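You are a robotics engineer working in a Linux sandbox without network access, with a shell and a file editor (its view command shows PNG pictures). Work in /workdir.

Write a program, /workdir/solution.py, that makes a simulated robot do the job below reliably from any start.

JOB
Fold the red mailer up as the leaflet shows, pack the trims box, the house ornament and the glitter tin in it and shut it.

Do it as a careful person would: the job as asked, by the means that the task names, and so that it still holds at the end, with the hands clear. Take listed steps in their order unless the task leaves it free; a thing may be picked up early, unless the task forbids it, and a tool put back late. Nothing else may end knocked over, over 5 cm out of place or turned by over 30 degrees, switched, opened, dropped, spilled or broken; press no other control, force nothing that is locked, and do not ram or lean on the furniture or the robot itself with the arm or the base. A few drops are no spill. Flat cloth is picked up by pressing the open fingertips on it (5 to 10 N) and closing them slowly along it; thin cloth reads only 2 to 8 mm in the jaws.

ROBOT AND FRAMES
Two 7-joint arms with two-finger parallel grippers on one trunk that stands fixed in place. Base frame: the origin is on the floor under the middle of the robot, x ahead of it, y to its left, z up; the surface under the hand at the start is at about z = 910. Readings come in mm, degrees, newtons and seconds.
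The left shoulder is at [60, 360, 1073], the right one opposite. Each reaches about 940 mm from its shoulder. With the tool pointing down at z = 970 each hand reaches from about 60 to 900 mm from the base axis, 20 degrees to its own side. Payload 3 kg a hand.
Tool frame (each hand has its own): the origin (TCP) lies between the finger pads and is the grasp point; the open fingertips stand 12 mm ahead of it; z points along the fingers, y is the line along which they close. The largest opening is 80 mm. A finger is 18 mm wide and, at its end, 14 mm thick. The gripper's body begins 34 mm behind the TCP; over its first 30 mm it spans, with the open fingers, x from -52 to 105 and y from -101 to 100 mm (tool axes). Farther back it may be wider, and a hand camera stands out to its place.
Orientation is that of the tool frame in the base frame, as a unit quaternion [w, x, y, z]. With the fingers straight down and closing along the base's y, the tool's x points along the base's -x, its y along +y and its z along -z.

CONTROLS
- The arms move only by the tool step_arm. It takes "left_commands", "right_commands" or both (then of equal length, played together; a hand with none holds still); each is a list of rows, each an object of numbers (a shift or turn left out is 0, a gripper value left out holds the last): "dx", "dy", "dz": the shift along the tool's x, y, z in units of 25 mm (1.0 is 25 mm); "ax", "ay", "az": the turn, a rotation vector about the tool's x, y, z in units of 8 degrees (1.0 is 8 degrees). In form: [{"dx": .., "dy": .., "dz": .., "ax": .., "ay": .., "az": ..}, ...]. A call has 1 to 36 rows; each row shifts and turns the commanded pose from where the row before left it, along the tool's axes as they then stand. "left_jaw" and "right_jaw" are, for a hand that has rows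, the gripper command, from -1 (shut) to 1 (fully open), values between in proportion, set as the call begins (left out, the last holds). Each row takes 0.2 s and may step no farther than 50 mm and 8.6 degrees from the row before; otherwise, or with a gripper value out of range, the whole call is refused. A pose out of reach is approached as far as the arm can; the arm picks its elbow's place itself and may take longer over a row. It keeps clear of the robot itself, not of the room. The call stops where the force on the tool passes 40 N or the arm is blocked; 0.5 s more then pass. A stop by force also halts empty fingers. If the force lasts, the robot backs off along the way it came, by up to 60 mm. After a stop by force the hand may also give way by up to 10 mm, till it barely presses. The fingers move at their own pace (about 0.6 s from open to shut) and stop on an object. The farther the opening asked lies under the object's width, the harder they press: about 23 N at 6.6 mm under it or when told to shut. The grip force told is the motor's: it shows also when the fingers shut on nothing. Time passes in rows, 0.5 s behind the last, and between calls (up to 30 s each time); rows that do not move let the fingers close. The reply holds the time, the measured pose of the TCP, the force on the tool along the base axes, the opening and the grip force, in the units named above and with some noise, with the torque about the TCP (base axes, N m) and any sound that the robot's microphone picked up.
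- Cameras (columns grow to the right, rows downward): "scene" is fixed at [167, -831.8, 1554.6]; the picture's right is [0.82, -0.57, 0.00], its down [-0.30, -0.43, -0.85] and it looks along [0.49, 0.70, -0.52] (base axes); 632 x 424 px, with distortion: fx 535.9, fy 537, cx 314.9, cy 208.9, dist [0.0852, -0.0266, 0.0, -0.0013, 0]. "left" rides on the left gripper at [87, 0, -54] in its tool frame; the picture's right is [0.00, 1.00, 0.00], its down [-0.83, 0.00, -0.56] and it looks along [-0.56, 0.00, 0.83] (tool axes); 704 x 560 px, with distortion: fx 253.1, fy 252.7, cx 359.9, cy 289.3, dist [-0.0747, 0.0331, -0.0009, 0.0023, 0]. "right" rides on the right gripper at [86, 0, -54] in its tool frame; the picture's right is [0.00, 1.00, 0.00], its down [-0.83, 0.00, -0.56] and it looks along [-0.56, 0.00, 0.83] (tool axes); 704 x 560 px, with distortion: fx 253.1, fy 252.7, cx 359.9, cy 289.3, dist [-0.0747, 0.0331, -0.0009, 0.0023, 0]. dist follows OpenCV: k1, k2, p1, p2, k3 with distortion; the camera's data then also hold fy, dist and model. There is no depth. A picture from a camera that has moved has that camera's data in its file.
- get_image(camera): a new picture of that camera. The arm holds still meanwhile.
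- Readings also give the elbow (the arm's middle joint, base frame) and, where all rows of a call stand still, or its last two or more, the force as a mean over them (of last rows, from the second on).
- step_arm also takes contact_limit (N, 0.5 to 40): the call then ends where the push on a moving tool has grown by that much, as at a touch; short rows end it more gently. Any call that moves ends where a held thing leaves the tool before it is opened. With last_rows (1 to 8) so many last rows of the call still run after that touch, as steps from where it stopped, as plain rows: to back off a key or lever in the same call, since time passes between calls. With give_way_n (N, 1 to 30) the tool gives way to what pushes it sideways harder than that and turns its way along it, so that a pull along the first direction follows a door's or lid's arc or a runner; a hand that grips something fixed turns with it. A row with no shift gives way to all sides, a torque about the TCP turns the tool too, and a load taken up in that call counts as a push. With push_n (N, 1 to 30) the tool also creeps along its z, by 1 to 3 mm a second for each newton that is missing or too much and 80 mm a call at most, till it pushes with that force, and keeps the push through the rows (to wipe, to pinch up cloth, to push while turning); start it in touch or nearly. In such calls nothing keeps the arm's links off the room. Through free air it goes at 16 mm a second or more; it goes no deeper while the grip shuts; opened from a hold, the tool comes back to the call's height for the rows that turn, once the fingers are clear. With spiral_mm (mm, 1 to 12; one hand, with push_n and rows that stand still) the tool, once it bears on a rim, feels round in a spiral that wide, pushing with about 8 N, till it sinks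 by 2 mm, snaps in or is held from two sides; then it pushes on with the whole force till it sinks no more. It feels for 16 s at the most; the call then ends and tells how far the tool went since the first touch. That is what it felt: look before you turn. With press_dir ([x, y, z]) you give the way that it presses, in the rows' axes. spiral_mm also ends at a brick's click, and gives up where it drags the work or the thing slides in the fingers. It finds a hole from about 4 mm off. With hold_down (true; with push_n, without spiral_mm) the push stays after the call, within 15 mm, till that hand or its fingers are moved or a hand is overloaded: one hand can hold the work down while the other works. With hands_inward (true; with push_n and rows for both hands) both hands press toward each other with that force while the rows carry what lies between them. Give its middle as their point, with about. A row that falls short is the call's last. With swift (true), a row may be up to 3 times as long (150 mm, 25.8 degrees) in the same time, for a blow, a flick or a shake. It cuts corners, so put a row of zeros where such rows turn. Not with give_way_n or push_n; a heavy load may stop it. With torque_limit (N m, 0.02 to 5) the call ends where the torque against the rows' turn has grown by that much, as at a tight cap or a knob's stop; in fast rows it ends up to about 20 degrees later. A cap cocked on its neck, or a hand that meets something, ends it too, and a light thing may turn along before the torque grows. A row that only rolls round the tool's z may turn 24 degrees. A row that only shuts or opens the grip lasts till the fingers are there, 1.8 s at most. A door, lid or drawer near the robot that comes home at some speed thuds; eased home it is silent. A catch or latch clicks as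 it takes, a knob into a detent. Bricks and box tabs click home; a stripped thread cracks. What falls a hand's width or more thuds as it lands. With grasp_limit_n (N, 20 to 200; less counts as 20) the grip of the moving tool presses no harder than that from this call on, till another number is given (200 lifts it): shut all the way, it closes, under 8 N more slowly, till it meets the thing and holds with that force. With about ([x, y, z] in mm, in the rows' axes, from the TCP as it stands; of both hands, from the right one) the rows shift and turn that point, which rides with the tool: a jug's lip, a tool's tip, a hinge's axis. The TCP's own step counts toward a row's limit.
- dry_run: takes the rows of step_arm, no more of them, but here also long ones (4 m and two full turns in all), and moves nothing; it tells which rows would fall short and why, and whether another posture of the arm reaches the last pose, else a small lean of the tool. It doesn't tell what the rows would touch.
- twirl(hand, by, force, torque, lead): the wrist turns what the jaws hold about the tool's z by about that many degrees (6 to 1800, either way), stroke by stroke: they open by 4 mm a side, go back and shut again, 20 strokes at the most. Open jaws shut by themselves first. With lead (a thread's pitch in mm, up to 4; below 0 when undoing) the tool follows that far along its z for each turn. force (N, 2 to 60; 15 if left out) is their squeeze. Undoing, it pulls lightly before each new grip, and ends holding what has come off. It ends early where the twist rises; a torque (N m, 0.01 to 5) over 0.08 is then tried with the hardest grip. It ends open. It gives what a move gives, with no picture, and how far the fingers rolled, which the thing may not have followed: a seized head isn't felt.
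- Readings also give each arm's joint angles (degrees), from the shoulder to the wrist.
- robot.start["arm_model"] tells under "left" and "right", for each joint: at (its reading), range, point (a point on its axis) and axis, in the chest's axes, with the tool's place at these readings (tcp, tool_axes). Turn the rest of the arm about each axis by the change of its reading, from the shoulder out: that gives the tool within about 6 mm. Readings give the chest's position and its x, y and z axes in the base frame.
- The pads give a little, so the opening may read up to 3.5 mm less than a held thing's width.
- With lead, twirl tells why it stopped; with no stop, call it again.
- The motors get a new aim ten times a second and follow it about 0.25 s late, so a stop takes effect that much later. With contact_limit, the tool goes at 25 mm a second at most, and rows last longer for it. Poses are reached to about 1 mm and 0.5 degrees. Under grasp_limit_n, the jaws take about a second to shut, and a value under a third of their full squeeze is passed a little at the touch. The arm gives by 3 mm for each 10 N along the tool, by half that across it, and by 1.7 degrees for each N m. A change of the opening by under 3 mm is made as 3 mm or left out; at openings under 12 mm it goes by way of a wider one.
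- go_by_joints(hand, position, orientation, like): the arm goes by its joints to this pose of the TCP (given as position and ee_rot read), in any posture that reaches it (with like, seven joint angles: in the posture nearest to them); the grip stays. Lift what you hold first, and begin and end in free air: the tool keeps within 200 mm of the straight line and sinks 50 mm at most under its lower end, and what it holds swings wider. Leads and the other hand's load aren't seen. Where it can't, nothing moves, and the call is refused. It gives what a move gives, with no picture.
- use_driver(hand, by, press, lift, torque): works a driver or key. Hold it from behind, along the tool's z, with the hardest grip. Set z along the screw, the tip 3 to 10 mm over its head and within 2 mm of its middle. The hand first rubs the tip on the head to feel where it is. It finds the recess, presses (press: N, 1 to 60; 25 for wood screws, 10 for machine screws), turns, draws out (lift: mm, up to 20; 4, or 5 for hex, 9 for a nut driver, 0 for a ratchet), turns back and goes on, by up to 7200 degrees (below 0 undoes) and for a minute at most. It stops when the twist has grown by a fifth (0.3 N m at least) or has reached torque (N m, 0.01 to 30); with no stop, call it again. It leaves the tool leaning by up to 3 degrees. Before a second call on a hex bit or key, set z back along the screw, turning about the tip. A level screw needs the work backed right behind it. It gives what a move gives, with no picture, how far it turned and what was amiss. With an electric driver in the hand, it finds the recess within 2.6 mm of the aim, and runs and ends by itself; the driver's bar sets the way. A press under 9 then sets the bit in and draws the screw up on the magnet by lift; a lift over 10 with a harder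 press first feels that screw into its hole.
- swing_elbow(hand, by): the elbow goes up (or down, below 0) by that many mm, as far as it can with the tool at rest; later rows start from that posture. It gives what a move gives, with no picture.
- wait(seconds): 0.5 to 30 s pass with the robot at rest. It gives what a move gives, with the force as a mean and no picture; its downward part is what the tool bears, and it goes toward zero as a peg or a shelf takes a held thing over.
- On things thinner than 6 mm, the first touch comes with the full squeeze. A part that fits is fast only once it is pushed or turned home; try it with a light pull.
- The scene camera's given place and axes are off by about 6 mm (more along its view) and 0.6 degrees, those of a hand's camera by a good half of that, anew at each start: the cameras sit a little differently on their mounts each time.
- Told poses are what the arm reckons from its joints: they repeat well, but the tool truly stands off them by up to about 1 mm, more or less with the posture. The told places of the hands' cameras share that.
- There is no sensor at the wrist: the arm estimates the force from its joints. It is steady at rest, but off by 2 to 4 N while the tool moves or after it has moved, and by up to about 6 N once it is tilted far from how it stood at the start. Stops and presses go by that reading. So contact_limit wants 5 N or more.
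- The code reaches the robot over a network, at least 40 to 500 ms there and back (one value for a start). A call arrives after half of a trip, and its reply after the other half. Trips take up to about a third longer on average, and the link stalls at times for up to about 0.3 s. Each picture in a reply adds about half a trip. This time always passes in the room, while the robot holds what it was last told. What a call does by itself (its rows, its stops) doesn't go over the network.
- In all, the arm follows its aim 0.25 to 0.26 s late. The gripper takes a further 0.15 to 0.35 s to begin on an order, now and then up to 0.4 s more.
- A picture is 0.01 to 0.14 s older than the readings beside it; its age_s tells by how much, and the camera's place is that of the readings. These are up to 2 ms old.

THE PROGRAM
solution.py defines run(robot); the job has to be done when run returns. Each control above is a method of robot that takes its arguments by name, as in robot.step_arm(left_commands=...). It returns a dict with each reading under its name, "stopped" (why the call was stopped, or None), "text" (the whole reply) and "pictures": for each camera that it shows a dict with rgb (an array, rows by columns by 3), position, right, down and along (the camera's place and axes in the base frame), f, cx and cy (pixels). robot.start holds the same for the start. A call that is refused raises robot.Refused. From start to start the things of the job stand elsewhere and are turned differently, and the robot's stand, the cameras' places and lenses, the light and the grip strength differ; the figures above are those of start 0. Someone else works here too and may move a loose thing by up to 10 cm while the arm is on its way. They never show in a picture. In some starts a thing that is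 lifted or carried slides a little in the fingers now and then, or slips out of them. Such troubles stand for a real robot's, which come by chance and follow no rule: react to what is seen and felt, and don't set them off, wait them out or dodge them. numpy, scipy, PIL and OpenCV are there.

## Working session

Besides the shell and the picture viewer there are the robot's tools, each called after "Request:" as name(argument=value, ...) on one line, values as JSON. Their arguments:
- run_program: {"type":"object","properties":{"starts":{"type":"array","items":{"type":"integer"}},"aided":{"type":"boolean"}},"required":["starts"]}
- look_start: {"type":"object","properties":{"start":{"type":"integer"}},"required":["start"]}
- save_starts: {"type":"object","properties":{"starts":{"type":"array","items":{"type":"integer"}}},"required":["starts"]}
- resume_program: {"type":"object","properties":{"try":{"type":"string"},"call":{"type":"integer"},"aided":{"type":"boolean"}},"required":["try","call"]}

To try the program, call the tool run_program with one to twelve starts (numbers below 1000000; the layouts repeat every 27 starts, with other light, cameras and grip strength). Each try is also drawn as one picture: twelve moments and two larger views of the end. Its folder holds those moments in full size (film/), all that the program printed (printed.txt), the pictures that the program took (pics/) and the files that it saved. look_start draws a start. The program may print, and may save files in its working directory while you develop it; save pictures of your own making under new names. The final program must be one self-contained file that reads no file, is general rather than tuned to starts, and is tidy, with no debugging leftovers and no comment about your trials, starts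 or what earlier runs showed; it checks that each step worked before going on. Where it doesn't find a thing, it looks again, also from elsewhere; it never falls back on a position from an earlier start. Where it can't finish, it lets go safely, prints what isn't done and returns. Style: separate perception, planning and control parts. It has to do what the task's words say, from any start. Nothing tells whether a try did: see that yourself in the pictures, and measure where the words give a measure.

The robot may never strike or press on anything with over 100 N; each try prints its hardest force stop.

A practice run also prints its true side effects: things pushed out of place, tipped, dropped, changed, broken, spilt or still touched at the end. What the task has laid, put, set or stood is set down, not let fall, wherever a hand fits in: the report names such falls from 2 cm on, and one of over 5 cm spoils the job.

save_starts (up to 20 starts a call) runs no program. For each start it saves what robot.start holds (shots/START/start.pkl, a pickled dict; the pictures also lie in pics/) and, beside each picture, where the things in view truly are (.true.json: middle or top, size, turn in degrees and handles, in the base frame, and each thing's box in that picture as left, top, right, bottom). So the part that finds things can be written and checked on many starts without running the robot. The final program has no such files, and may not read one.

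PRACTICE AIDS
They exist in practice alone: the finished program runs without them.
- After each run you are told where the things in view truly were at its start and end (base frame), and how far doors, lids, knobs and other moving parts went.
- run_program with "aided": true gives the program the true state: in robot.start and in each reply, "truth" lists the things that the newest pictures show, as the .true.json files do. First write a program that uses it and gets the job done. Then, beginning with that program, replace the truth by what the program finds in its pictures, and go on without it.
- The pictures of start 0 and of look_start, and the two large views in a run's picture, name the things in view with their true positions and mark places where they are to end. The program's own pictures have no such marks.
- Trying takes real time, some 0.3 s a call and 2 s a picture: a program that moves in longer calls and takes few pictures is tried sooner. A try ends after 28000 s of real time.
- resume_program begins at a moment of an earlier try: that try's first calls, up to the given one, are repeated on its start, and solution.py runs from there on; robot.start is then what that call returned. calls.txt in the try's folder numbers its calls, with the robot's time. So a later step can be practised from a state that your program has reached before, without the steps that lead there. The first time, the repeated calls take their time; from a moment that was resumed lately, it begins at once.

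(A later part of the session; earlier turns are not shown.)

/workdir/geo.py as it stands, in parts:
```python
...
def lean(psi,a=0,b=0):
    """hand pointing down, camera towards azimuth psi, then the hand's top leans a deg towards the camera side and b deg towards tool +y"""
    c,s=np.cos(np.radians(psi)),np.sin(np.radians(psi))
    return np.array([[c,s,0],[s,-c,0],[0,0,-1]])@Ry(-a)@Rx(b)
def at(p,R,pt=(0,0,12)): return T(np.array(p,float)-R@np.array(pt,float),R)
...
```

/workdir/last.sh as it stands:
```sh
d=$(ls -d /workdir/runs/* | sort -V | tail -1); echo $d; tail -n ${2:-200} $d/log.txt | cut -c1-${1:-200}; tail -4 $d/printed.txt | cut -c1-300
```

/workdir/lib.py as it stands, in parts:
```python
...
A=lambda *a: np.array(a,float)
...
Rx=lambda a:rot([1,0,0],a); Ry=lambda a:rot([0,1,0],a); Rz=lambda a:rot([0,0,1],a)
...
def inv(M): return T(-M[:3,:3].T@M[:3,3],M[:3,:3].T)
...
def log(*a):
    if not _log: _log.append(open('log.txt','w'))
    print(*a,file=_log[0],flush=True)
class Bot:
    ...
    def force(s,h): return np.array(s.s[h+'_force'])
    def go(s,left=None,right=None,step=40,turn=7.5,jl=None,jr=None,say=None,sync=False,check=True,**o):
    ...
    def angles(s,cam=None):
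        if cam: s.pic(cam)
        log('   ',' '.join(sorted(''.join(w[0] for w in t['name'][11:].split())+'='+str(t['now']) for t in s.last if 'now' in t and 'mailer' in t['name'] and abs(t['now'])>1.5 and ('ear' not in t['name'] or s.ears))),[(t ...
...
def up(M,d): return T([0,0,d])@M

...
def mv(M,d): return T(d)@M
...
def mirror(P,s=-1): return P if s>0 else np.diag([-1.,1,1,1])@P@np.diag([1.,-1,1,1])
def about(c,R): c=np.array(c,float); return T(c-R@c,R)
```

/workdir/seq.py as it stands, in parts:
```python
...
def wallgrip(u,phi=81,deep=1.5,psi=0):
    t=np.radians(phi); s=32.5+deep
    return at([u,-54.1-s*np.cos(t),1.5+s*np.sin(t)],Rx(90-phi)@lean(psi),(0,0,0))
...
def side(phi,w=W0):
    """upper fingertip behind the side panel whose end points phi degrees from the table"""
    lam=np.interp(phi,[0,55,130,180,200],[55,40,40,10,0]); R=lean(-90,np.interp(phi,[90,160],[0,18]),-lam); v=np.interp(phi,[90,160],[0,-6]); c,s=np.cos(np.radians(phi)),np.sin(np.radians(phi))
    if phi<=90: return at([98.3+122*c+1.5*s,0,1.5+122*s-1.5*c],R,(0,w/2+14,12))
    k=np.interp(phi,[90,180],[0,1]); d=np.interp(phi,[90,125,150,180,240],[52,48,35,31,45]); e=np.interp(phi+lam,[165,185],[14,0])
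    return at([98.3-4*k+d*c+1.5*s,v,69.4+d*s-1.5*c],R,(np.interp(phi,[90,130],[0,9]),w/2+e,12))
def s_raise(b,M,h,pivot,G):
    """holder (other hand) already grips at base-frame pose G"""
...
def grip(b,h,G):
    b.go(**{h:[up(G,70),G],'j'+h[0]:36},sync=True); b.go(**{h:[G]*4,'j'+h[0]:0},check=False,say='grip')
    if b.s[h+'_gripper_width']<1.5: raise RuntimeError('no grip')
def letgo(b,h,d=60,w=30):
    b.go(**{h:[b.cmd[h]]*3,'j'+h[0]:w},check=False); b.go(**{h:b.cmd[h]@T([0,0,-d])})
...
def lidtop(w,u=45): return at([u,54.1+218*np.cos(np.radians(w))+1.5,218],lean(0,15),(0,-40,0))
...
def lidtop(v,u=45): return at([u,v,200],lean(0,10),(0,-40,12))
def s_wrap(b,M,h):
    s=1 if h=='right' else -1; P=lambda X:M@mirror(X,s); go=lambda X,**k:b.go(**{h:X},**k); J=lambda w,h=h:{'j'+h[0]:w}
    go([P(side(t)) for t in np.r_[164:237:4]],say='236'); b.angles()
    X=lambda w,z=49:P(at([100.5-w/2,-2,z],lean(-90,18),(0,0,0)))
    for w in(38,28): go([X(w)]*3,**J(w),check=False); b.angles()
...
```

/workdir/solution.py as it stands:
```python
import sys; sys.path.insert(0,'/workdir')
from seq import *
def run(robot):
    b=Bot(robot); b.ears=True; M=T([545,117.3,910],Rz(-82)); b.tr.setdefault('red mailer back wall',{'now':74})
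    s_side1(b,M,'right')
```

```bash
cd /workdir; for r in 052 053 054; do echo == $r; cat runs/${r}_start2/solution.py | tail -14; cut -c1-190 runs/${r}_start2/log.txt | tail -45; done | tail -120
```

```text
== 052
    G=b.cmd['left']; b.go(left=M@about([0,-54.1,1.5],Rx(-11))@inv(M)@G,step=3,say='upright'); b.angles()
    for a0,a1 in((65,90),(90,130),(130,160)): go([P(side(t)) for t in np.linspace(a0,a1,8)[1:]],say=str(a1)); b.angles()
    b.go(left=[b.cmd['left']]*3,jl=30,check=False); b.go(left=[up(b.cmd['left'],60),mv(b.cmd['left'],A(0,120,100))]); b.angles('left')
    R=lambda t:M@mirror(rod(t))
    b.go(left=out(R(50),90),jl=80); b.go(left=R(50),step=15)
    b.go(left=[R(t) for t in np.linspace(50,92,16)[1:]],say='lid'); b.angles('right')
    for a0,a1 in((160,200),(200,236)): go([P(side(t)) for t in np.linspace(a0,a1,10)[1:]],say=str(a1)); b.angles()
    X=lambda w,z=47:at([100.5-w/2,-6,z],lean(-90,18),(0,0,0))
    for w in(40,30,20): go([b.cmd[h]]*2,jr=w,check=False); go([P(X(w))]*2,say='w'); b.angles()
    go([b.cmd[h]]*2,jr=14,check=False); go([P(X(14))]*2,say='w'); b.angles(); X=P(X(11))
    go([X]*3,jr=10.5,check=False,say='10.5'); b.angles()
    for w in(10.5,9,14,20):
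        go([X]*8,jr=w,say='w%.1f'%w,check=False,push_n=12,press_dir=pdir(X,[0,0,-1])); b.angles()
    go(up(X,5)); b.angles('right')
#2 t=322.4 upright l p[536.3 180.6 945.6] e[ 0.1 -0.3  0. ] 0.1 F[-2.6  3.6  6.7] w2.8 
    bw=61.9 fw=90.0 riw=6.3 row=58.2 rwt=7.1 [([592.0, 124.0, 912.0], -88.0, 0)]
#4 t=325.1 90 r p[ 599.1  -13.5 1017.7] e[ 0.3 -0.2  0.1] 0.0 F[0.5 0.7 2.1] w49.7 
    fw=90.1 riw=5.9 row=85.1 rwt=6.7 [([592.0, 124.0, 912.0], -88.0, 0)]
#6 t=327.9 130 r p[ 605.5   20.1 1003.3] e[ 0.3 -0.9 -0. ] 0.6 F[-1.4 -1.3  2. ] w49.5 
    fw=90.1 riw=13.5 row=90.4 rwt=29.5 [([593.0, 124.0, 912.0], -87.0, 0)]
#8 t=330.8 160 r p[599.8  29.3 997.6] e[ 0.6 -1.2  1.6] 0.1 F[2.3 0.1 4.6] w49.7 
    bw=61.9 fw=90.2 riw=19.5 row=90.3 rwt=53.4 [([592.0, 123.0, 911.0], -88.0, 0)]
    bw=61.9 fw=85.6 riw=17.0 row=90.0 rwt=56.9 [([592.0, 124.0, 911.0], -88.0, 0)]
#20 t=354.5 lid l p[ 600.1  237.7 1040.3] e[ 0.5 -0.5 -0.9] 0.2 F[ 1.  -0.2  0.2] w80.0 
    bw=88.8 l=1.7 riw=15.0 row=90.3 rwt=59.9 [([589.0, 122.0, 912.0], -87.0, 0)]
#23 t=358.4 200 r p[595.6  37.8 983.8] e[ 0.2 -1.   1. ] 0.3 F[1.  0.5 3.4] w49.7 
    bw=88.8 riw=21.7 row=90.3 rwt=88.0 [([589.0, 121.0, 911.0], -87.0, 0)]
#25 t=361.6 236 r p[595.5  30.  958.4] e[-0.3 -0.6  0.5] 0.4 F[0.4 3.3 2. ] w49.9 
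    bw=88.5 fw=83.8 riw=54.1 row=90.0 rwt=91.0 [([588.0, 121.0, 911.0], -87.0, 0)]
#28 t=364.9 w r p[590.3  42.1 957.6] e[-0.1 -1.2  0.6] 0.4 F[-0.5 -1.8  1.6] w40.7 
    bw=87.4 fw=84.1 riw=49.0 row=90.3 rwt=90.8 [([586.0, 122.0, 912.0], -87.0, 0)]
#31 t=368.6 w r p[590.8  37.5 957.3] e[ 0.2 -0.8  0.3] 0.5 F[-1.2 -0.7  0.2] w29.9 STOP stopped in row 2 (right hand): the held thing left the tool; the commanded pose is now the measured on
    bw=87.9 fw=84.2 riw=59.2 row=90.3 rwt=91.8 [([587.0, 123.0, 912.0], -88.0, 0)]
#34 t=372.0 w r p[590.8  33.1 957.4] e[ 0.  -0.2  0.4] 0.2 F[-0.6  1.6 -0.2] w21.2 
    bw=88.0 fw=84.3 riw=70.0 row=90.2 rwt=92.2 [([587.0, 122.0, 912.0], -88.0, 0)]
#37 t=376.2 w r p[590.2  31.3 958.3] e[-0.7  1.   1.3] 0.5 F[0.  2.2 2.8] w17.9 
    bw=87.9 fw=84.0 riw=82.7 row=89.9 rwt=83.5 [([586.0, 122.0, 911.0], -88.0, 0)]
#38 t=378.2 10.5 r p[590.3  29.5 958.8] e[-0.7  0.7  1.8] 0.5 F[-1.9  1.6  4.5] w14.5 
    bw=87.7 fw=83.8 riw=96.5 row=90.3 rwt=74.2 [([586.0, 122.0, 911.0], -88.0, 0)]
#39 t=380.8 w10.5 r p[590.4  29.5 958.8] e[-0.6  0.7  1.8] 0.5 F[-4.1 -0.3 13.5] w14.5 
    bw=87.8 fw=83.8 riw=97.0 row=90.3 rwt=73.8 [([586.0, 122.0, 911.0], -88.0, 0)]
#40 t=383.4 w9.0 r p[590.8  28.7 958.5] e[-0.2 -0.1  1.5] 0.4 F[-2.  -0.7 11.7] w12.2 
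    bw=87.8 fw=83.8 riw=105.0 row=90.3 rwt=69.7 [([586.0, 122.0, 911.0], -88.0, 0)]
#41 t=386.0 w14.0 r p[590.   29.6 953.3] e[-1.   0.8 -3.7] 0.5 F[-1.7  1.6 10.3] w18.4 
    bw=87.5 fw=83.6 riw=84.2 row=89.1 rwt=83.2 [([586.0, 121.0, 911.0], -87.0, 0)]
#42 t=388.6 w20.0 r p[590.   29.5 953.2] e[-1.   0.7 -3.8] 0.4 F[-3.3 -0.3 12.2] w20.2 
    bw=87.4 fw=83.6 riw=84.1 row=89.1 rwt=83.4 [([586.0, 121.0, 911.0], -87.0, 0)]
    bw=87.1 fw=83.5 riw=85.0 row=89.1 rwt=82.7 [([585.0, 120.0, 911.0], -87.0, 0)]
== 053
import sys; sys.path.insert(0,'/workdir')
from seq import *
def run(robot):
    b=Bot(robot); M=T([586,122,910],Rz(-88)); h='right'; P=lambda X:M@X; go=lambda X,**k:b.go(right=X,**k)
    X=lambda z=47:P(at([95,-6,z],lean(-90,18),(0,0,0)))
    go([X(49)]*2); go([X(49)]*4,jr=0,check=False,say='pinch'); b.angles()
    for z in(46,42,38,35): go([X(z)]*3,check=False,say=str(z)); b.angles()
    for w in(8,10,13): go([b.cmd[h]]*4,jr=w,check=False,say='w%d'%w); b.angles()
    go([X(38)]*3,check=False,say='press'); b.angles()
    go([X(48)]*3,jr=24,check=False,say='free'); b.angles('right')
#3 t=376.0 pinch r p[583.   27.4 958.9] e[-0.3  0.6 -0.1] 1.1 F[0.6 2.7 2.7] w17.0 
    bw=85.1 fw=84.2 riw=84.5 row=90.0 rwt=82.2 [([579.0, 119.0, 912.0], -88.0, 0)]
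#4 t=377.5 46 r p[583.2  27.2 958.4] e[-0.1  0.4  2.4] 1.2 F[-0.9  2.   5.5] w16.8 
    bw=85.1 fw=84.2 riw=85.6 row=90.1 rwt=81.3 [([579.0, 119.0, 911.0], -88.0, 0)]
#5 t=379.0 42 r p[583.2  27.2 958.4] e[-0.1  0.4  6.4] 1.2 F[-1.6  2.  13.7] w16.8 
    bw=85.1 fw=84.2 riw=86.6 row=90.3 rwt=80.5 [([579.0, 119.0, 911.0], -88.0, 0)]
#6 t=380.6 38 r p[583.3  27.3 958.4] e[-0.   0.5 10.4] 1.0 F[-5.4 -1.9 21.3] w16.6 
    bw=85.1 fw=84.2 riw=87.5 row=90.4 rwt=79.8 [([579.0, 119.0, 911.0], -88.0, 0)]
#7 t=382.2 35 r p[583.3  27.2 958.4] e[-0.   0.4 13.4] 1.0 F[-4.5 -0.9 26.7] w16.3 
    bw=85.1 fw=84.2 riw=88.4 row=90.3 rwt=79.2 [([579.0, 119.0, 911.0], -88.0, 0)]
#8 t=384.8 w8 r p[582.9  26.6 959.1] e[-0.4 -0.2 14.1] 1.4 F[0.  1.3 1.2] w9.2 
    bw=84.9 fw=83.7 riw=111.0 row=90.0 rwt=69.0 [([579.0, 123.0, 913.0], -88.0, 1)]
#9 t=387.0 w10 r p[582.9  26.9 959.4] e[-0.4  0.1 14.4] 1.5 F[-0.5  1.6  0.7] w12.4 
    bw=84.5 fw=83.6 riw=102.2 row=89.5 rwt=71.8 [([578.0, 121.0, 912.0], -87.0, 0)]
#10 t=388.8 w13 r p[582.9  26.9 959.4] e[-0.4  0.1 14.4] 1.4 F[-0.5  1.5  0.7] w12.4 
    bw=84.5 fw=83.6 riw=102.4 row=89.5 rwt=71.7 [([578.0, 121.0, 912.0], -87.0, 0)]
#11 t=391.1 press r p[583.9  27.7 954.8] e[0.6 0.9 6.8] 0.5 F[ 0.3  0.6 13.5] w13.3 
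    bw=84.6 fw=83.5 riw=104.5 row=89.6 rwt=70.9 [([578.0, 122.0, 911.0], -88.0, 0)]
#12 t=392.6 free r p[583.3  26.8 957.6] e[-0.  -0.  -0.4] 0.3 F[0.4 0.9 0.2] w24.4 
    bw=84.6 fw=83.5 riw=104.9 row=89.6 rwt=70.5 [([578.0, 122.0, 911.0], -88.0, 0)]
== 054
import sys; sys.path.insert(0,'/workdir')
from seq import *
def run(robot):
    b=Bot(robot); M=T([579,123,910],Rz(-88)); h='right'; P=lambda X:M@X; go=lambda X,**k:b.go(right=X,**k)
    X=b.cmd[h]; log(b.s['right_finger_force'])
    for z in(3,6,9,12,15): go([up(X,-z)]*3,check=False,say=str(z)); b.angles(); log(b.s['right_finger_force'])
    go([up(X,-3)]*4,check=False); go([up(X,-3)]*3,jr=24,check=False,say='free'); b.angles('right')
5.6
#1 t=386.3 3 r p[583.5  27.7 952.9] e[ 0.5  1.4 -3.1] 0.8 F[-3.4 -2.8 21.1] w9.7  heard: click, click
    bw=86.4 fw=87.3 riw=92.1 row=90.1 rwt=88.3 [([579.0, 123.0, 912.0], -88.0, 1)]
5.9
#2 t=387.9 6 r p[583.6  27.7 952.6] e[ 0.6  1.4 -0.4] 0.7 F[-4.9 -2.4 26. ] w9.7 
    bw=86.7 fw=87.5 riw=90.4 row=89.9 rwt=90.0 [([579.0, 123.0, 912.0], -88.0, 1)]
6.4
#3 t=389.5 9 r p[583.7  27.8 952.6] e[0.7 1.5 2.6] 0.7 F[-5.9 -3.3 31.7] w9.7 
    bw=86.8 fw=87.6 riw=90.4 row=90.0 rwt=90.0 [([579.0, 123.0, 912.0], -88.0, 1)]
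6.1
#4 t=391.0 12 r p[583.9  27.9 952.5] e[0.9 1.6 5.5] 0.7 F[-6.8 -4.6 37.2] w9.7 
    bw=86.9 fw=87.6 riw=90.4 row=90.0 rwt=90.0 [([579.0, 123.0, 912.0], -88.0, 1)]
6.3
#5 t=392.3 15 r p[586.   27.7 952.6] e[3.  1.4 8.6] 0.8 F[ 0.3 -0.8  5. ] w9.7 STOP stopped in row 2 (right hand): the force on the tool passed its limit at 44 N (the readings are from after
```

```bash
cd /workdir
cat >> seq.py <<'E'
def s_lock(b,M,h):
    s=1 if h=='right' else -1; P=lambda X:M@mirror(X,s); go=lambda X,**k:b.go(**{h:X},**k); J=lambda w,h=h:{'j'+h[0]:w}; wd=lambda:b.s[h+'_gripper_width']
    X=lambda w,z=46:P(at([100.5-w/2,-3,z],lean(-90,9),(0,0,0)))
    go([X(14)]*3,**J(18),check=False); b.angles()
    for i in range(8):
        if i: go([X(11)]*2,**J(wd()+5),check=False)
        go([X(11)]*4,**J(7.5),check=False,say='pinch'); b.angles()
        if wd()<9.7: break
    z=39
    while z>24:
        go([X(11,z)]*3,check=False,say='press'); b.angles(); f=b.force(h)[2]
        if f>22: break
        z-=min(5,(27-f)/2.2)
    go([X(11,41)]*3,check=False,say='ease'); b.angles()
def s_side1(b,M,h):
    s=1 if h=='right' else -1; o='left' if s>0 else 'right'; P=lambda X:M@mirror(X,s); Q=lambda X:M@mirror(X,-s); U=M[:3,0]*s; oth=lambda X,**k:b.go(**{o:X},**k)
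    G=Q(wallgrip(45,84)); grip(b,o,G); s_raise(b,M,h,239,G)
    oth(M@about([0,-54.1,1.5],Rx(-6))@inv(M)@G,step=3,say='upright'); b.angles()
    b.go(**{h:[P(side(t)) for t in np.r_[68:152:4,152]]},say='152'); b.angles()
    letgo(b,o,w=20); oth([mv(b.cmd[o],-U*40+A(0,0,170)),Q(mv(lidtop(90),A(30,-40,70)))],**{'j'+o[0]:0}); b.angles(o); log('== lid',b.n)
    w=b.tr['red mailer back wall']['now']-8
    oth([Q(up(lidtop(w),50)),Q(lidtop(w))],say='behind'); b.angles(o)
    oth(Q(lidtop(91)),step=10,say='lid'); b.angles(o); b.angles('scene')
    b.go(**{h:[P(side(t)) for t in (156,160)]}); s_wrap(b,M,h); s_lock(b,M,h); b.angles(o)
    letgo(b,h); oth([Q(lidtop(86)),Q(up(lidtop(86),55))]); b.angles(o)
E
python3 mock.py /workdir/runs/064_start2/st080.pkl
```

```text
ok 26 calls
```

Request:
resume_program(try="064_start2", call=173, aided=true)

```text
start 2: the program ran to its end; ended at 403 s after 63 calls; force stops 0; side effects: none; picture: runs/068_start2/film.png
truly, at the start (base frame, mm): red mailer middle [630.0, 126.0, 911.0], turned -92.0 degrees; trims box middle [798.0, -95.0, 919.0], turned 25.0 degrees; red mailer inside top [634.0, 126.0, 913.0], turned -92.0 degrees; house ornament middle [500.0, -160.0, 919.0], turned -166.0 degrees; glitter tin middle [640.0, -185.0, 919.0], turned -36.0 degrees; red door gable middle [502.0, -350.0, 975.0], turned -135.0 degrees; window wall middle [442.0, -290.0, 949.0], turned -135.0 degrees; window wall middle [472.0, -320.0, 949.0], turned -135.0 degrees; snowy tree middle [565.0, -257.0, 957.0], turned -90.0 degrees; blue window gable middle [531.0, -380.0, 975.0], turned -135.0 degrees; red mailer left front ear middle [546.0, 248.0, 911.0], turned to -0.0 degrees (shut 90.0, open 0.0);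 red mailer front wall middle [542.0, 129.0, 911.0], turned to 0.0 degrees (shut 90.0, open 0.0); snowy tree middle [618.0, -310.0, 957.0], turned -90.0 degrees; red mailer left outer wall middle [633.0, 259.0, 911.0], turned to -0.0 degrees (shut 90.0, open 0.0); wall holder middle [487.0, -335.0, 919.0], turned -135.0 degrees; red mailer left wall top middle [634.0, 296.0, 911.0], turned to 0.0 degrees (shut 90.0, open 0.0)
truly, at the end (base frame, mm): red mailer middle [552.0, 119.0, 911.0], turned -80.0 degrees; trims box middle [798.0, -95.0, 919.0], turned 25.0 degrees; red mailer inside top [556.0, 119.0, 913.0], turned -80.0 degrees; house ornament middle [500.0, -160.0, 919.0], turned -167.0 degrees; glitter tin middle [640.0, -185.0, 919.0], turned -36.0 degrees; red mailer right inner wall middle [571.0, 10.0, 978.0], turned to 63.2 degrees (shut 90.0, open 0.0); red mailer right front ear middle [535.0, 15.0, 947.0], turned to 80.2 degrees (shut 90.0, open 0.0); red mailer right wall top middle [577.0, -23.0, 966.0], turned to 52.0 degrees (shut 90.0, open 0.0); red mailer right outer wall middle [573.0, -1.0, 937.0], turned to 48.0 degrees (shut 90.0, open 0.0); red mailer tuck flap middle [645.0, 134.0, 1111.0], turned to 0.9 degrees (shut 90.0, open 0.0); red mailer right back ear middle [607.0, 26.0, 948.0], turned to 75.9 degrees (shut 90.0, open 0.0); red mailer right lid wing middle [649.0, 21.0, 1029.0], turned to -0.8 degrees (shut 90.0, open 0.0); red mailer front wall middle [495.0, 109.0, 945.0], turned to 83.2 degrees (shut 90.0, open 0.0); red mailer lid middle [630.0, 132.0, 1029.0], turned to 0.4 degrees (shut 90.0, open 0.0); red mailer back wall middle [613.0, 129.0, 945.0], turned to 78.2 degrees (shut 90.0, open 0.0); red mailer left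 lid wing middle [606.0, 241.0, 1030.0], turned to 11.6 degrees (shut 90.0, open 0.0)
truly, parts that move: red mailer left front ear turns from 90 (shut) to 0 (open) degrees: -0 at the start, -0 to 70.6 on the way, 70.5 at the end; red mailer front wall turns from 90 (shut) to 0 (open) degrees: 0 at the start, 0 to 90 on the way, 83.2 at the end; red mailer left outer wall turns from 90 (shut) to 0 (open) degrees: -0 at the start, -0 to 6 on the way, 0.6 at the end; red mailer left wall top turns from 90 (shut) to 0 (open) degrees: 0 at the start, -0.1 to 2.9 on the way, 2.9 at the end; red mailer left back ear turns from 90 (shut) to 0 (open) degrees: 70.2 at the start, 70 to 70.2 on the way, 70 at the end; red mailer right lid wing turns from 90 (shut) to 0 (open) degrees: -0.9 at the start, -0.9 to -0.8 on the way, -0.8 at the end; red mailer right front ear turns from 90 (shut) to 0 (open) degrees: 72 at the start, 72 to 89.9 on the way, 80.2 at the end; red mailer left lid wing turns from 90 (shut) to 0 (open) degrees: 11.4 at the start, 11.4 to 11.6 on the way, 11.6 at the end
```

```bash
cd /workdir; bash last.sh 220 46
```

```text
/workdir/runs/068_start2
#12 t=318.5 unroll l p[482.7 153.9 945.7] e[1.1 0.1 0.4] 0.7 F[-1.7 -0.1  3.7] w2.8 r p[ 570.5  -70.1 1005.2] e[-0.8 -0.4 -0.4] 0.2 F[-0.8  1.1  0.4] w49.7 
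    bw=74.3 fw=83.8 lbe=70.1 lfe=70.5 rbe=77.9 rfe=83.4 riw=6.6 row=58.5 rwt=7.4 [([546.0, 118.0, 912.0], -81.0, 0)]
#14 t=320.2 upright l p[485.3 154.  945.6] e[ 0.1 -0.3  0.1] 0.4 F[-2.9 -0.4  2.4] w2.8 
    bw=74.2 fw=89.8 lbe=70.1 lfe=70.5 rbe=78.3 rfe=87.1 riw=5.8 row=59.6 rwt=6.5 [([545.0, 117.0, 912.0], -81.0, 0)]
#16 t=326.1 152 r p[562.9  21.1 997.1] e[ 0.4 -0.5  0. ] 0.4 F[1.7 2.5 3.4] w50.1 
    bw=74.2 fw=90.0 lbe=70.1 lfe=70.5 rbe=92.4 rfe=89.5 riw=13.1 row=89.7 rwt=54.1 [([545.0, 118.0, 912.0], -81.0, 0)]
    bw=74.2 fw=86.6 llw=11.5 rbe=91.6 rfe=89.4 riw=8.9 row=89.0 rwt=58.6 [([545.0, 118.0, 911.0], -81.0, 0)]
== lid 22
#24 t=338.8 behind l p[ 689.   173.7 1131.3] e[ 1.5  1.  -0.5] 0.5 F[-3.3  1.3 -0.2] w0.0 
    bw=74.2 fw=86.5 llw=11.5 rbe=90.5 rfe=89.3 riw=8.8 row=88.7 rwt=58.9 [([545.0, 119.0, 911.0], -81.0, 0)]
#27 t=343.0 lid l p[ 595.7  161.4 1131.3] e[ 1.8  1.9 -0.5] 0.5 F[-1.4 -1.3 -1.4] w0.0 
    bw=90.8 fw=86.4 l=4.7 llw=11.5 rbe=89.4 rfe=89.3 riw=8.1 row=88.9 rwt=59.0 tf=1.6 [([545.0, 119.0, 911.0], -81.0, 0)]
    bw=90.8 fw=86.4 l=4.7 llw=11.5 rbe=89.4 rfe=89.3 riw=8.1 row=88.9 rwt=59.0 tf=1.6 [([545.0, 119.0, 911.0], -81.0, 0)]
#33 t=351.5 236 r p[556.8  24.5 957.8] e[-0.1 -0.1 -0.1] 0.3 F[0.2 1.8 2.4] w50.1 
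    bw=91.1 fw=86.2 l=3.4 llw=11.5 rbe=89.8 rfe=89.9 riw=52.9 row=90.3 rwt=98.8 tf=1.6 [([542.0, 120.0, 911.0], -81.0, 0)]
    bw=91.1 fw=86.2 l=3.3 llw=11.5 rbe=89.5 rfe=89.4 riw=44.2 row=89.6 rwt=97.8 tf=1.6 [([542.0, 117.0, 911.0], -81.0, 0)]
    bw=91.1 fw=86.2 l=2.9 llw=11.5 rbe=89.5 rfe=89.4 riw=56.5 row=89.4 rwt=98.0 tf=1.6 [([542.0, 117.0, 912.0], -81.0, 0)]
    bw=91.1 fw=86.2 l=1.8 llw=11.5 rbe=89.5 rfe=89.4 riw=64.7 row=89.2 rwt=97.2 tf=1.6 [([539.0, 114.0, 911.0], -80.0, 0)]
#37 t=358.2 pinch r p[554.6  23.7 957.7] e[-0.7  0.9  1.7] 0.8 F[-0.4  1.7  5.6] w18.6 
    bw=91.1 fw=86.2 l=1.9 llw=11.5 rbe=89.5 rfe=89.4 riw=76.2 row=89.5 rwt=88.5 [([539.0, 114.0, 911.0], -80.0, 0)]
#39 t=362.6 pinch r p[554.6  23.1 959. ] e[-0.7  0.3  3. ] 1.9 F[0.7 0.6 1.5] w15.6 
    bw=91.1 fw=86.0 l=2.1 llw=11.5 rbe=89.5 rfe=89.4 riw=88.4 row=89.2 rwt=80.3 [([539.0, 115.0, 912.0], -80.0, 0)]
#41 t=366.6 pinch r p[554.6  23.4 958.5] e[-0.7  0.6  2.5] 2.1 F[ 1.2 -0.4  0.8] w15.4 
    bw=91.1 fw=85.8 l=2.4 llw=11.6 rbe=89.5 rfe=89.4 riw=90.0 row=89.3 rwt=79.1 [([540.0, 115.0, 912.0], -81.0, 0)]
#43 t=370.5 pinch r p[554.2  23.5 958.6] e[-1.1  0.7  2.6] 2.0 F[1.7 0.7 3. ] w14.5 
    bw=91.1 fw=85.7 l=2.4 llw=11.6 rbe=89.5 rfe=89.4 riw=92.9 row=89.3 rwt=77.3 [([540.0, 116.0, 911.0], -81.0, 0)]
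#45 t=375.2 pinch r p[554.4  23.9 958.7] e[-0.9  1.1  2.7] 1.6 F[0.6 1.2 2.6] w11.7 
    bw=91.1 fw=85.7 l=2.7 llw=11.6 rbe=89.5 rfe=89.5 riw=104.6 row=89.7 rwt=70.5 [([540.0, 117.0, 911.0], -81.0, 0)]
#47 t=378.9 pinch r p[554.3  23.6 958.5] e[-1.   0.8  2.5] 1.7 F[1.  1.  0.2] w10.8 
    bw=91.2 fw=85.6 l=2.6 llw=11.6 rbe=89.5 rfe=89.5 riw=107.2 row=89.8 rwt=69.5 [([540.0, 118.0, 912.0], -81.0, 0)]
#49 t=383.1 pinch r p[554.8  23.1 958.4] e[-0.5  0.3  2.4] 1.6 F[0.6 0.9 0.2] w9.9 
    bw=91.2 fw=85.6 l=2.7 llw=11.6 rbe=89.5 rfe=89.5 riw=108.9 row=89.9 rwt=69.4 [([541.0, 117.0, 912.0], -81.0, 0)]
#51 t=387.2 pinch r p[554.8  23.  958.4] e[-0.5  0.2  2.4] 1.5 F[0.8 0.8 0.2] w9.9 
    bw=91.2 fw=85.6 l=2.7 llw=11.6 rbe=89.5 rfe=89.5 riw=108.9 row=89.9 rwt=69.4 [([541.0, 117.0, 912.0], -81.0, 0)]
#52 t=388.8 press r p[555.3  23.4 957.9] e[0.  0.6 8.9] 0.3 F[-3.9 -1.5 16.7] w9.9 
    bw=91.2 fw=85.6 l=3.2 llw=11.6 rbe=89.5 rfe=89.5 riw=109.2 row=89.9 rwt=69.4 [([542.0, 118.0, 911.0], -81.0, 0)]
#53 t=390.3 press r p[556.   23.5 953.3] e[0.7 0.7 9. ] 0.4 F[-0.7  0.1 17.3] w9.9 
    bw=91.2 fw=85.6 l=3.2 llw=11.6 rbe=89.5 rfe=89.5 riw=109.6 row=89.9 rwt=69.2 [([542.0, 118.0, 911.0], -81.0, 0)]
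#54 t=391.9 press r p[556.2  23.7 951.5] e[ 0.9  0.9 11.6] 0.4 F[-2.1 -0.7 21.3] w9.7 
    bw=91.2 fw=85.6 l=3.2 llw=11.6 rbe=89.5 rfe=89.5 riw=109.8 row=89.9 rwt=69.2 [([542.0, 118.0, 911.0], -81.0, 0)]
#55 t=393.4 press r p[556.3  23.5 951.4] e[ 1.   0.7 14.1] 0.3 F[-3.3 -2.1 26. ] w9.2 
    bw=91.2 fw=85.6 l=3.2 llw=11.6 rbe=89.5 rfe=89.5 riw=110.2 row=90.0 rwt=69.8 [([542.0, 118.0, 912.0], -81.0, 0)]
#56 t=395.0 ease r p[555.3  22.8 951.4] e[ 0.  -0.   0.4] 0.2 F[1.4 2.  3.4] w9.2 
    bw=91.2 fw=85.5 l=2.9 llw=11.6 rbe=89.5 rfe=89.5 riw=110.2 row=89.9 rwt=69.9 [([541.0, 117.0, 911.0], -82.0, 0)]
    bw=91.2 fw=85.5 l=2.9 llw=11.6 rbe=89.5 rfe=89.5 riw=110.2 row=89.9 rwt=69.8 [([541.0, 117.0, 911.0], -82.0, 0)]
    bw=78.2 fw=83.2 llw=11.6 rbe=75.9 rfe=80.2 riw=63.2 row=48.0 rwt=52.0 [([552.0, 119.0, 911.0], -80.0, 0)]
```

```bash
cd /workdir; ls; cat lib.py; cat solution.py
```

```text
__pycache__
dv.py
geo.py
last.sh
lay.py
lib.py
mock.py
mont.py
pics
runs
s2.pkl
seq.py
shots
solution.py
start0
t1.py
t2.py
t3.py
t4.py
t5.py
t6.py
view
import numpy as np, time, json, pickle, os, sys
from scipy.spatial.transform import Rotation as Rot
np.set_printoptions(precision=1,suppress=True,linewidth=200)
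A=lambda *a: np.array(a,float)
def q2R(q): return Rot.from_quat([q[1],q[2],q[3],q[0]]).as_matrix()
def rot(axis,deg): 
    axis=np.asarray(axis,float); return Rot.from_rotvec(axis/np.linalg.norm(axis)*np.radians(deg)).as_matrix()
Rx=lambda a:rot([1,0,0],a); Ry=lambda a:rot([0,1,0],a); Rz=lambda a:rot([0,0,1],a)
DOWN=np.diag([-1.,1,-1])
def T(p=(0,0,0),R=np.eye(3)):
    M=np.eye(4); M[:3,:3]=R; M[:3,3]=p; return M
def inv(M): return T(-M[:3,:3].T@M[:3,3],M[:3,:3].T)
def ang(Ra,Rb): return np.degrees(np.linalg.norm(Rot.from_matrix(Ra.T@Rb).as_rotvec()))
def interp(a,b,step=40,turn=7.5):
    rv=Rot.from_matrix(a[:3,:3].T@b[:3,:3]).as_rotvec(); d=b[:3,3]-a[:3,3]
    n=int(max(1,np.ceil(np.linalg.norm(d)/step-1e-6),np.ceil(np.degrees(np.linalg.norm(rv))/turn-1e-6)))
    return [T(a[:3,3]+d*k/n,a[:3,:3]@Rot.from_rotvec(rv*k/n).as_matrix()) for k in range(1,n+1)]
def split(R,h):
    """lean (rotation vector) and azimuth of the camera, unwrapped into the wrist's range"""
    z=R[:,2]; ax=np.cross([0,0,-1.],z); n=np.linalg.norm(ax); sw=ax/max(n,1e-9)*np.arctan2(n,-z[2])
    x=Rot.from_rotvec(-sw).apply(R[:,0]); az=np.degrees(np.arctan2(x[1],x[0])); lo=(-70 if h=='left' else -290)-60*z[1]
    return sw,(az-lo)%360+lo
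def path(a,b,h,step=40,turn=7.5):
    if ang(a[:3,:3],b[:3,:3])<25: return interp(a,b,step,turn)
    (s0,a0),(s1,a1)=split(a[:3,:3],h),split(b[:3,:3],h); d=b[:3,3]-a[:3,3]
    n=int(np.ceil(max(np.linalg.norm(d)/step,(abs(a1-a0)+np.degrees(np.linalg.norm(s1-s0)))/turn)))
    return [T(a[:3,3]+d*k,Rot.from_rotvec(s0+(s1-s0)*k).as_matrix()@lean(a0+(a1-a0)*k)) for k in np.arange(1,n+1)/n]
def row(a,b):
    d=a[:3,:3].T@(b[:3,3]-a[:3,3])/25; r=np.degrees(Rot.from_matrix(a[:3,:3].T@b[:3,:3]).as_rotvec())/8
    return dict(zip(['dx','dy','dz','ax','ay','az'],map(float,np.r_[d,r])))
_log=[]
def log(*a):
    if not _log: _log.append(open('log.txt','w'))
    print(*a,file=_log[0],flush=True)
class Bot:
    def __init__(s,robot):
        s.r=robot; s.s=robot.start; s.cmd={h:s.pose(h) for h in ('left','right')}; s.tr={}; s.ears=False; s.note(s.s); s.n=0; s.save('first')
    def note(s,r):
        for t in r.get('truth') or []: s.tr[t['name']]=t
        s.last=r.get('truth') or []
    def save(s,n): pickle.dump({**{k:v for k,v in s.s.items() if k!='pictures'},'truth':list(s.tr.values())},open(n+'.pkl','wb'))
    def pose(s,h): return T(s.s[h+'_position'],q2R(s.s[h+'_ee_rot']))
    def force(s,h): return np.array(s.s[h+'_force'])
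    def go(s,left=None,right=None,step=40,turn=7.5,jl=None,jr=None,say=None,sync=False,check=True,**o):
        P={}
        for h,w in (('left',left),('right',right)):
            if w is None: continue
            if isinstance(w,np.ndarray) and w.ndim==2: w=[w]
            cur=s.cmd[h]; P[h]=[]
            for x in w: P[h]+=path(cur,x,h,step,turn); cur=x
        n=max(map(len,P.values()))
        for h in P: P[h]+= [P[h][-1]]*(n-len(P[h]))
        for i in range(0,n,36):
            kw=dict(o)
            for h in P:
                seq=[s.cmd[h]]+P[h][i:i+36]; kw[h+'_commands']=[row(a,b) for a,b in zip(seq,seq[1:])]; s.cmd[h]=seq[-1]
            if check:
                d=s.r.dry_run(**{k:v for k,v in kw.items() if k.endswith('_commands')}); s.n+=1
                if d['text']!='every row is in reach': log('DRY',say,d['text'])
                if d['text']!='every row is in reach': raise RuntimeError('reach')
            if jl is not None: kw['left_jaw']=jl/40-1
            if jr is not None: kw['right_jaw']=jr/40-1
            s.s=s.r.step_arm(**kw); s.note(s.s); s.n+=1; s.save('st%03d'%s.n)
            extra=[l for l in s.s['text'].split('\n') if not l.startswith(('stops so','t:','left_','right_','chest','left joints','right joints','truth'))]
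            if say is not None or s.s['stopped'] or extra:
                log(f"#{s.n} t={s.s['t']} {say}",*[f"{h[0]} p{s.pose(h)[:3,3]} e{s.pose(h)[:3,3]-s.cmd[h][:3,3]} {ang(s.pose(h)[:3,:3],s.cmd[h][:3,:3]):.1f} F{s.force(h)} w{s.s[h+'_gripper_width']}" for h in P],'STOP' if s.s['stopped'] else '',*[e[:140] for e in extra if 'by as much as was asked' not in e])
            if s.s['stopped'] or sync:
                for h in P: s.cmd[h]=s.pose(h)
                if s.s['stopped'] and 'contact_limit' not in o and 'held thing' not in s.s['stopped']: raise RuntimeError(s.s['stopped'])
                if s.s['stopped']: break
        return s.s['stopped']
    def pic(s,cam):
        r=s.r.get_image(camera=cam); s.note(r); s.n+=1; return r['pictures'][cam]
    def mailer(s):
        m=s.tr['red mailer']; return T([m['centre'][0],m['centre'][1],910],Rz(m['yaw']))
    def angles(s,cam=None):
        if cam: s.pic(cam)
        log('   ',' '.join(sorted(''.join(w[0] for w in t['name'][11:].split())+'='+str(t['now']) for t in s.last if 'now' in t and 'mailer' in t['name'] and abs(t['now'])>1.5 and ('ear' not in t['name'] or s.ears))),[(t['centre'],t['yaw'],t['tilt']) for t in s.last if t['name']=='red mailer'])
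def tool(tip,z,x,at=(0,0,12)):
    """tool pose with point `at` (tool frame) at tip, z along z, x near x"""
    z=np.array(z,float); z/=np.linalg.norm(z); x=np.array(x,float); x-=z*(x@z); x/=np.linalg.norm(x)
    R=np.c_[x,np.cross(z,x),z]; return T(np.array(tip,float)-R@np.array(at,float),R)
def up(M,d): return T([0,0,d])@M

def lean(psi,a=0,b=0):
    c,s=np.cos(np.radians(psi)),np.sin(np.radians(psi))
    return np.array([[c,s,0],[s,-c,0],[0,0,-1]])@Ry(-a)@Rx(b)
def at(p,R,pt=(0,0,12)): return T(np.array(p,float)-R@np.array(pt,float),R)
def mv(M,d): return T(d)@M
def pdir(H,d): return [float(x) for x in H[:3,:3].T@np.array(d,float)]
def press(b,h,H,n=28,jaw=None,high=50):
    b.go(**{h:[up(H,high),up(H,3)]},**({'j'+h[0]:jaw} if jaw is not None else {}))
    o=dict(push_n=n,press_dir=pdir(H,[0,0,-1]),hold_down=True,check=False)
    b.go(**{h:[b.cmd[h]]*6},**o)
    f=b.force(h)[:2]
    b.go(**{h:[mv(b.cmd[h],np.r_[f*.3,0])]*2},say='press',**o)
    return np.r_[f*.3,0]
def unpress(b,h,back=(0,0,0),d=20):
    for i in range(3):
        try: return b.go(**{h:[mv(b.cmd[h],A(0,0,9)-back),mv(b.cmd[h],A(0,0,d+9)-back)]},step=3,check=False,sync=True)
        except RuntimeError: back=A(0,0,0)
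def touch(b,h,d=A(0,0,-1),depth=10,lim=7):
    b.go(**{h:mv(b.cmd[h],d*depth)},step=1,contact_limit=lim,check=False)
    return b.pose(h)
def bite(b,h,P,inward,path,n=8,normal=None,sink=.5):
    """P: pose with the pad 4 mm off the edge, on the table; path: (inward, up) offsets. returns dz, edge offset"""
    b.go(**{h:[up(P,20),up(P,4)]}); C=touch(b,h); dz=C[2,3]-P[2,3]; P=up(P,dz)
    b.go(**{h:[P]*2},check=False)
    o=dict(push_n=n,press_dir=pdir(P,inward if normal is None else normal),check=False)
    b.go(**{h:[up(P,-sink*min(1,k/6)) for k in range(1,11)]},**o); log(inv(P)@b.pose(h)@[0,0,0,1]); E=b.pose(h); d0=(E-P)[:3,3]@inward; f0=b.force(h)
    b.go(**{h:[mv(P,A(0,0,z-sink)+inward*f) for f,z in path]},**o); d1=(b.pose(h)-P)[:3,3]@inward-path[-1][0]
    log('bite dz %.1f edge %.1f top %.1f'%(dz,d0,d1),f0,b.force(h)); b.angles()
    b.go(**{h:[mv(b.cmd[h],-inward*(path[-1][0]+12))]},step=3,check=False,sync=True); b.angles()
    b.go(**{h:mv(P,inward*(min(d0,d1)-5))},step=8,check=False)
    return dz,d0-4,d1-4
def swing(L,angles): return [(L-L*np.cos(np.radians(t)),L*np.sin(np.radians(t))) for t in angles]
def mirror(P,s=-1): return P if s>0 else np.diag([-1.,1,1,1])@P@np.diag([1.,-1,1,1])
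def about(c,R): c=np.array(c,float); return T(c-R@c,R)
import sys; sys.path.insert(0,'/workdir')
from seq import *
def run(robot):
    b=Bot(robot); b.ears=True; M=T([545,117.3,910],Rz(-82)); b.tr.setdefault('red mailer back wall',{'now':74})
    s_side1(b,M,'right')
```

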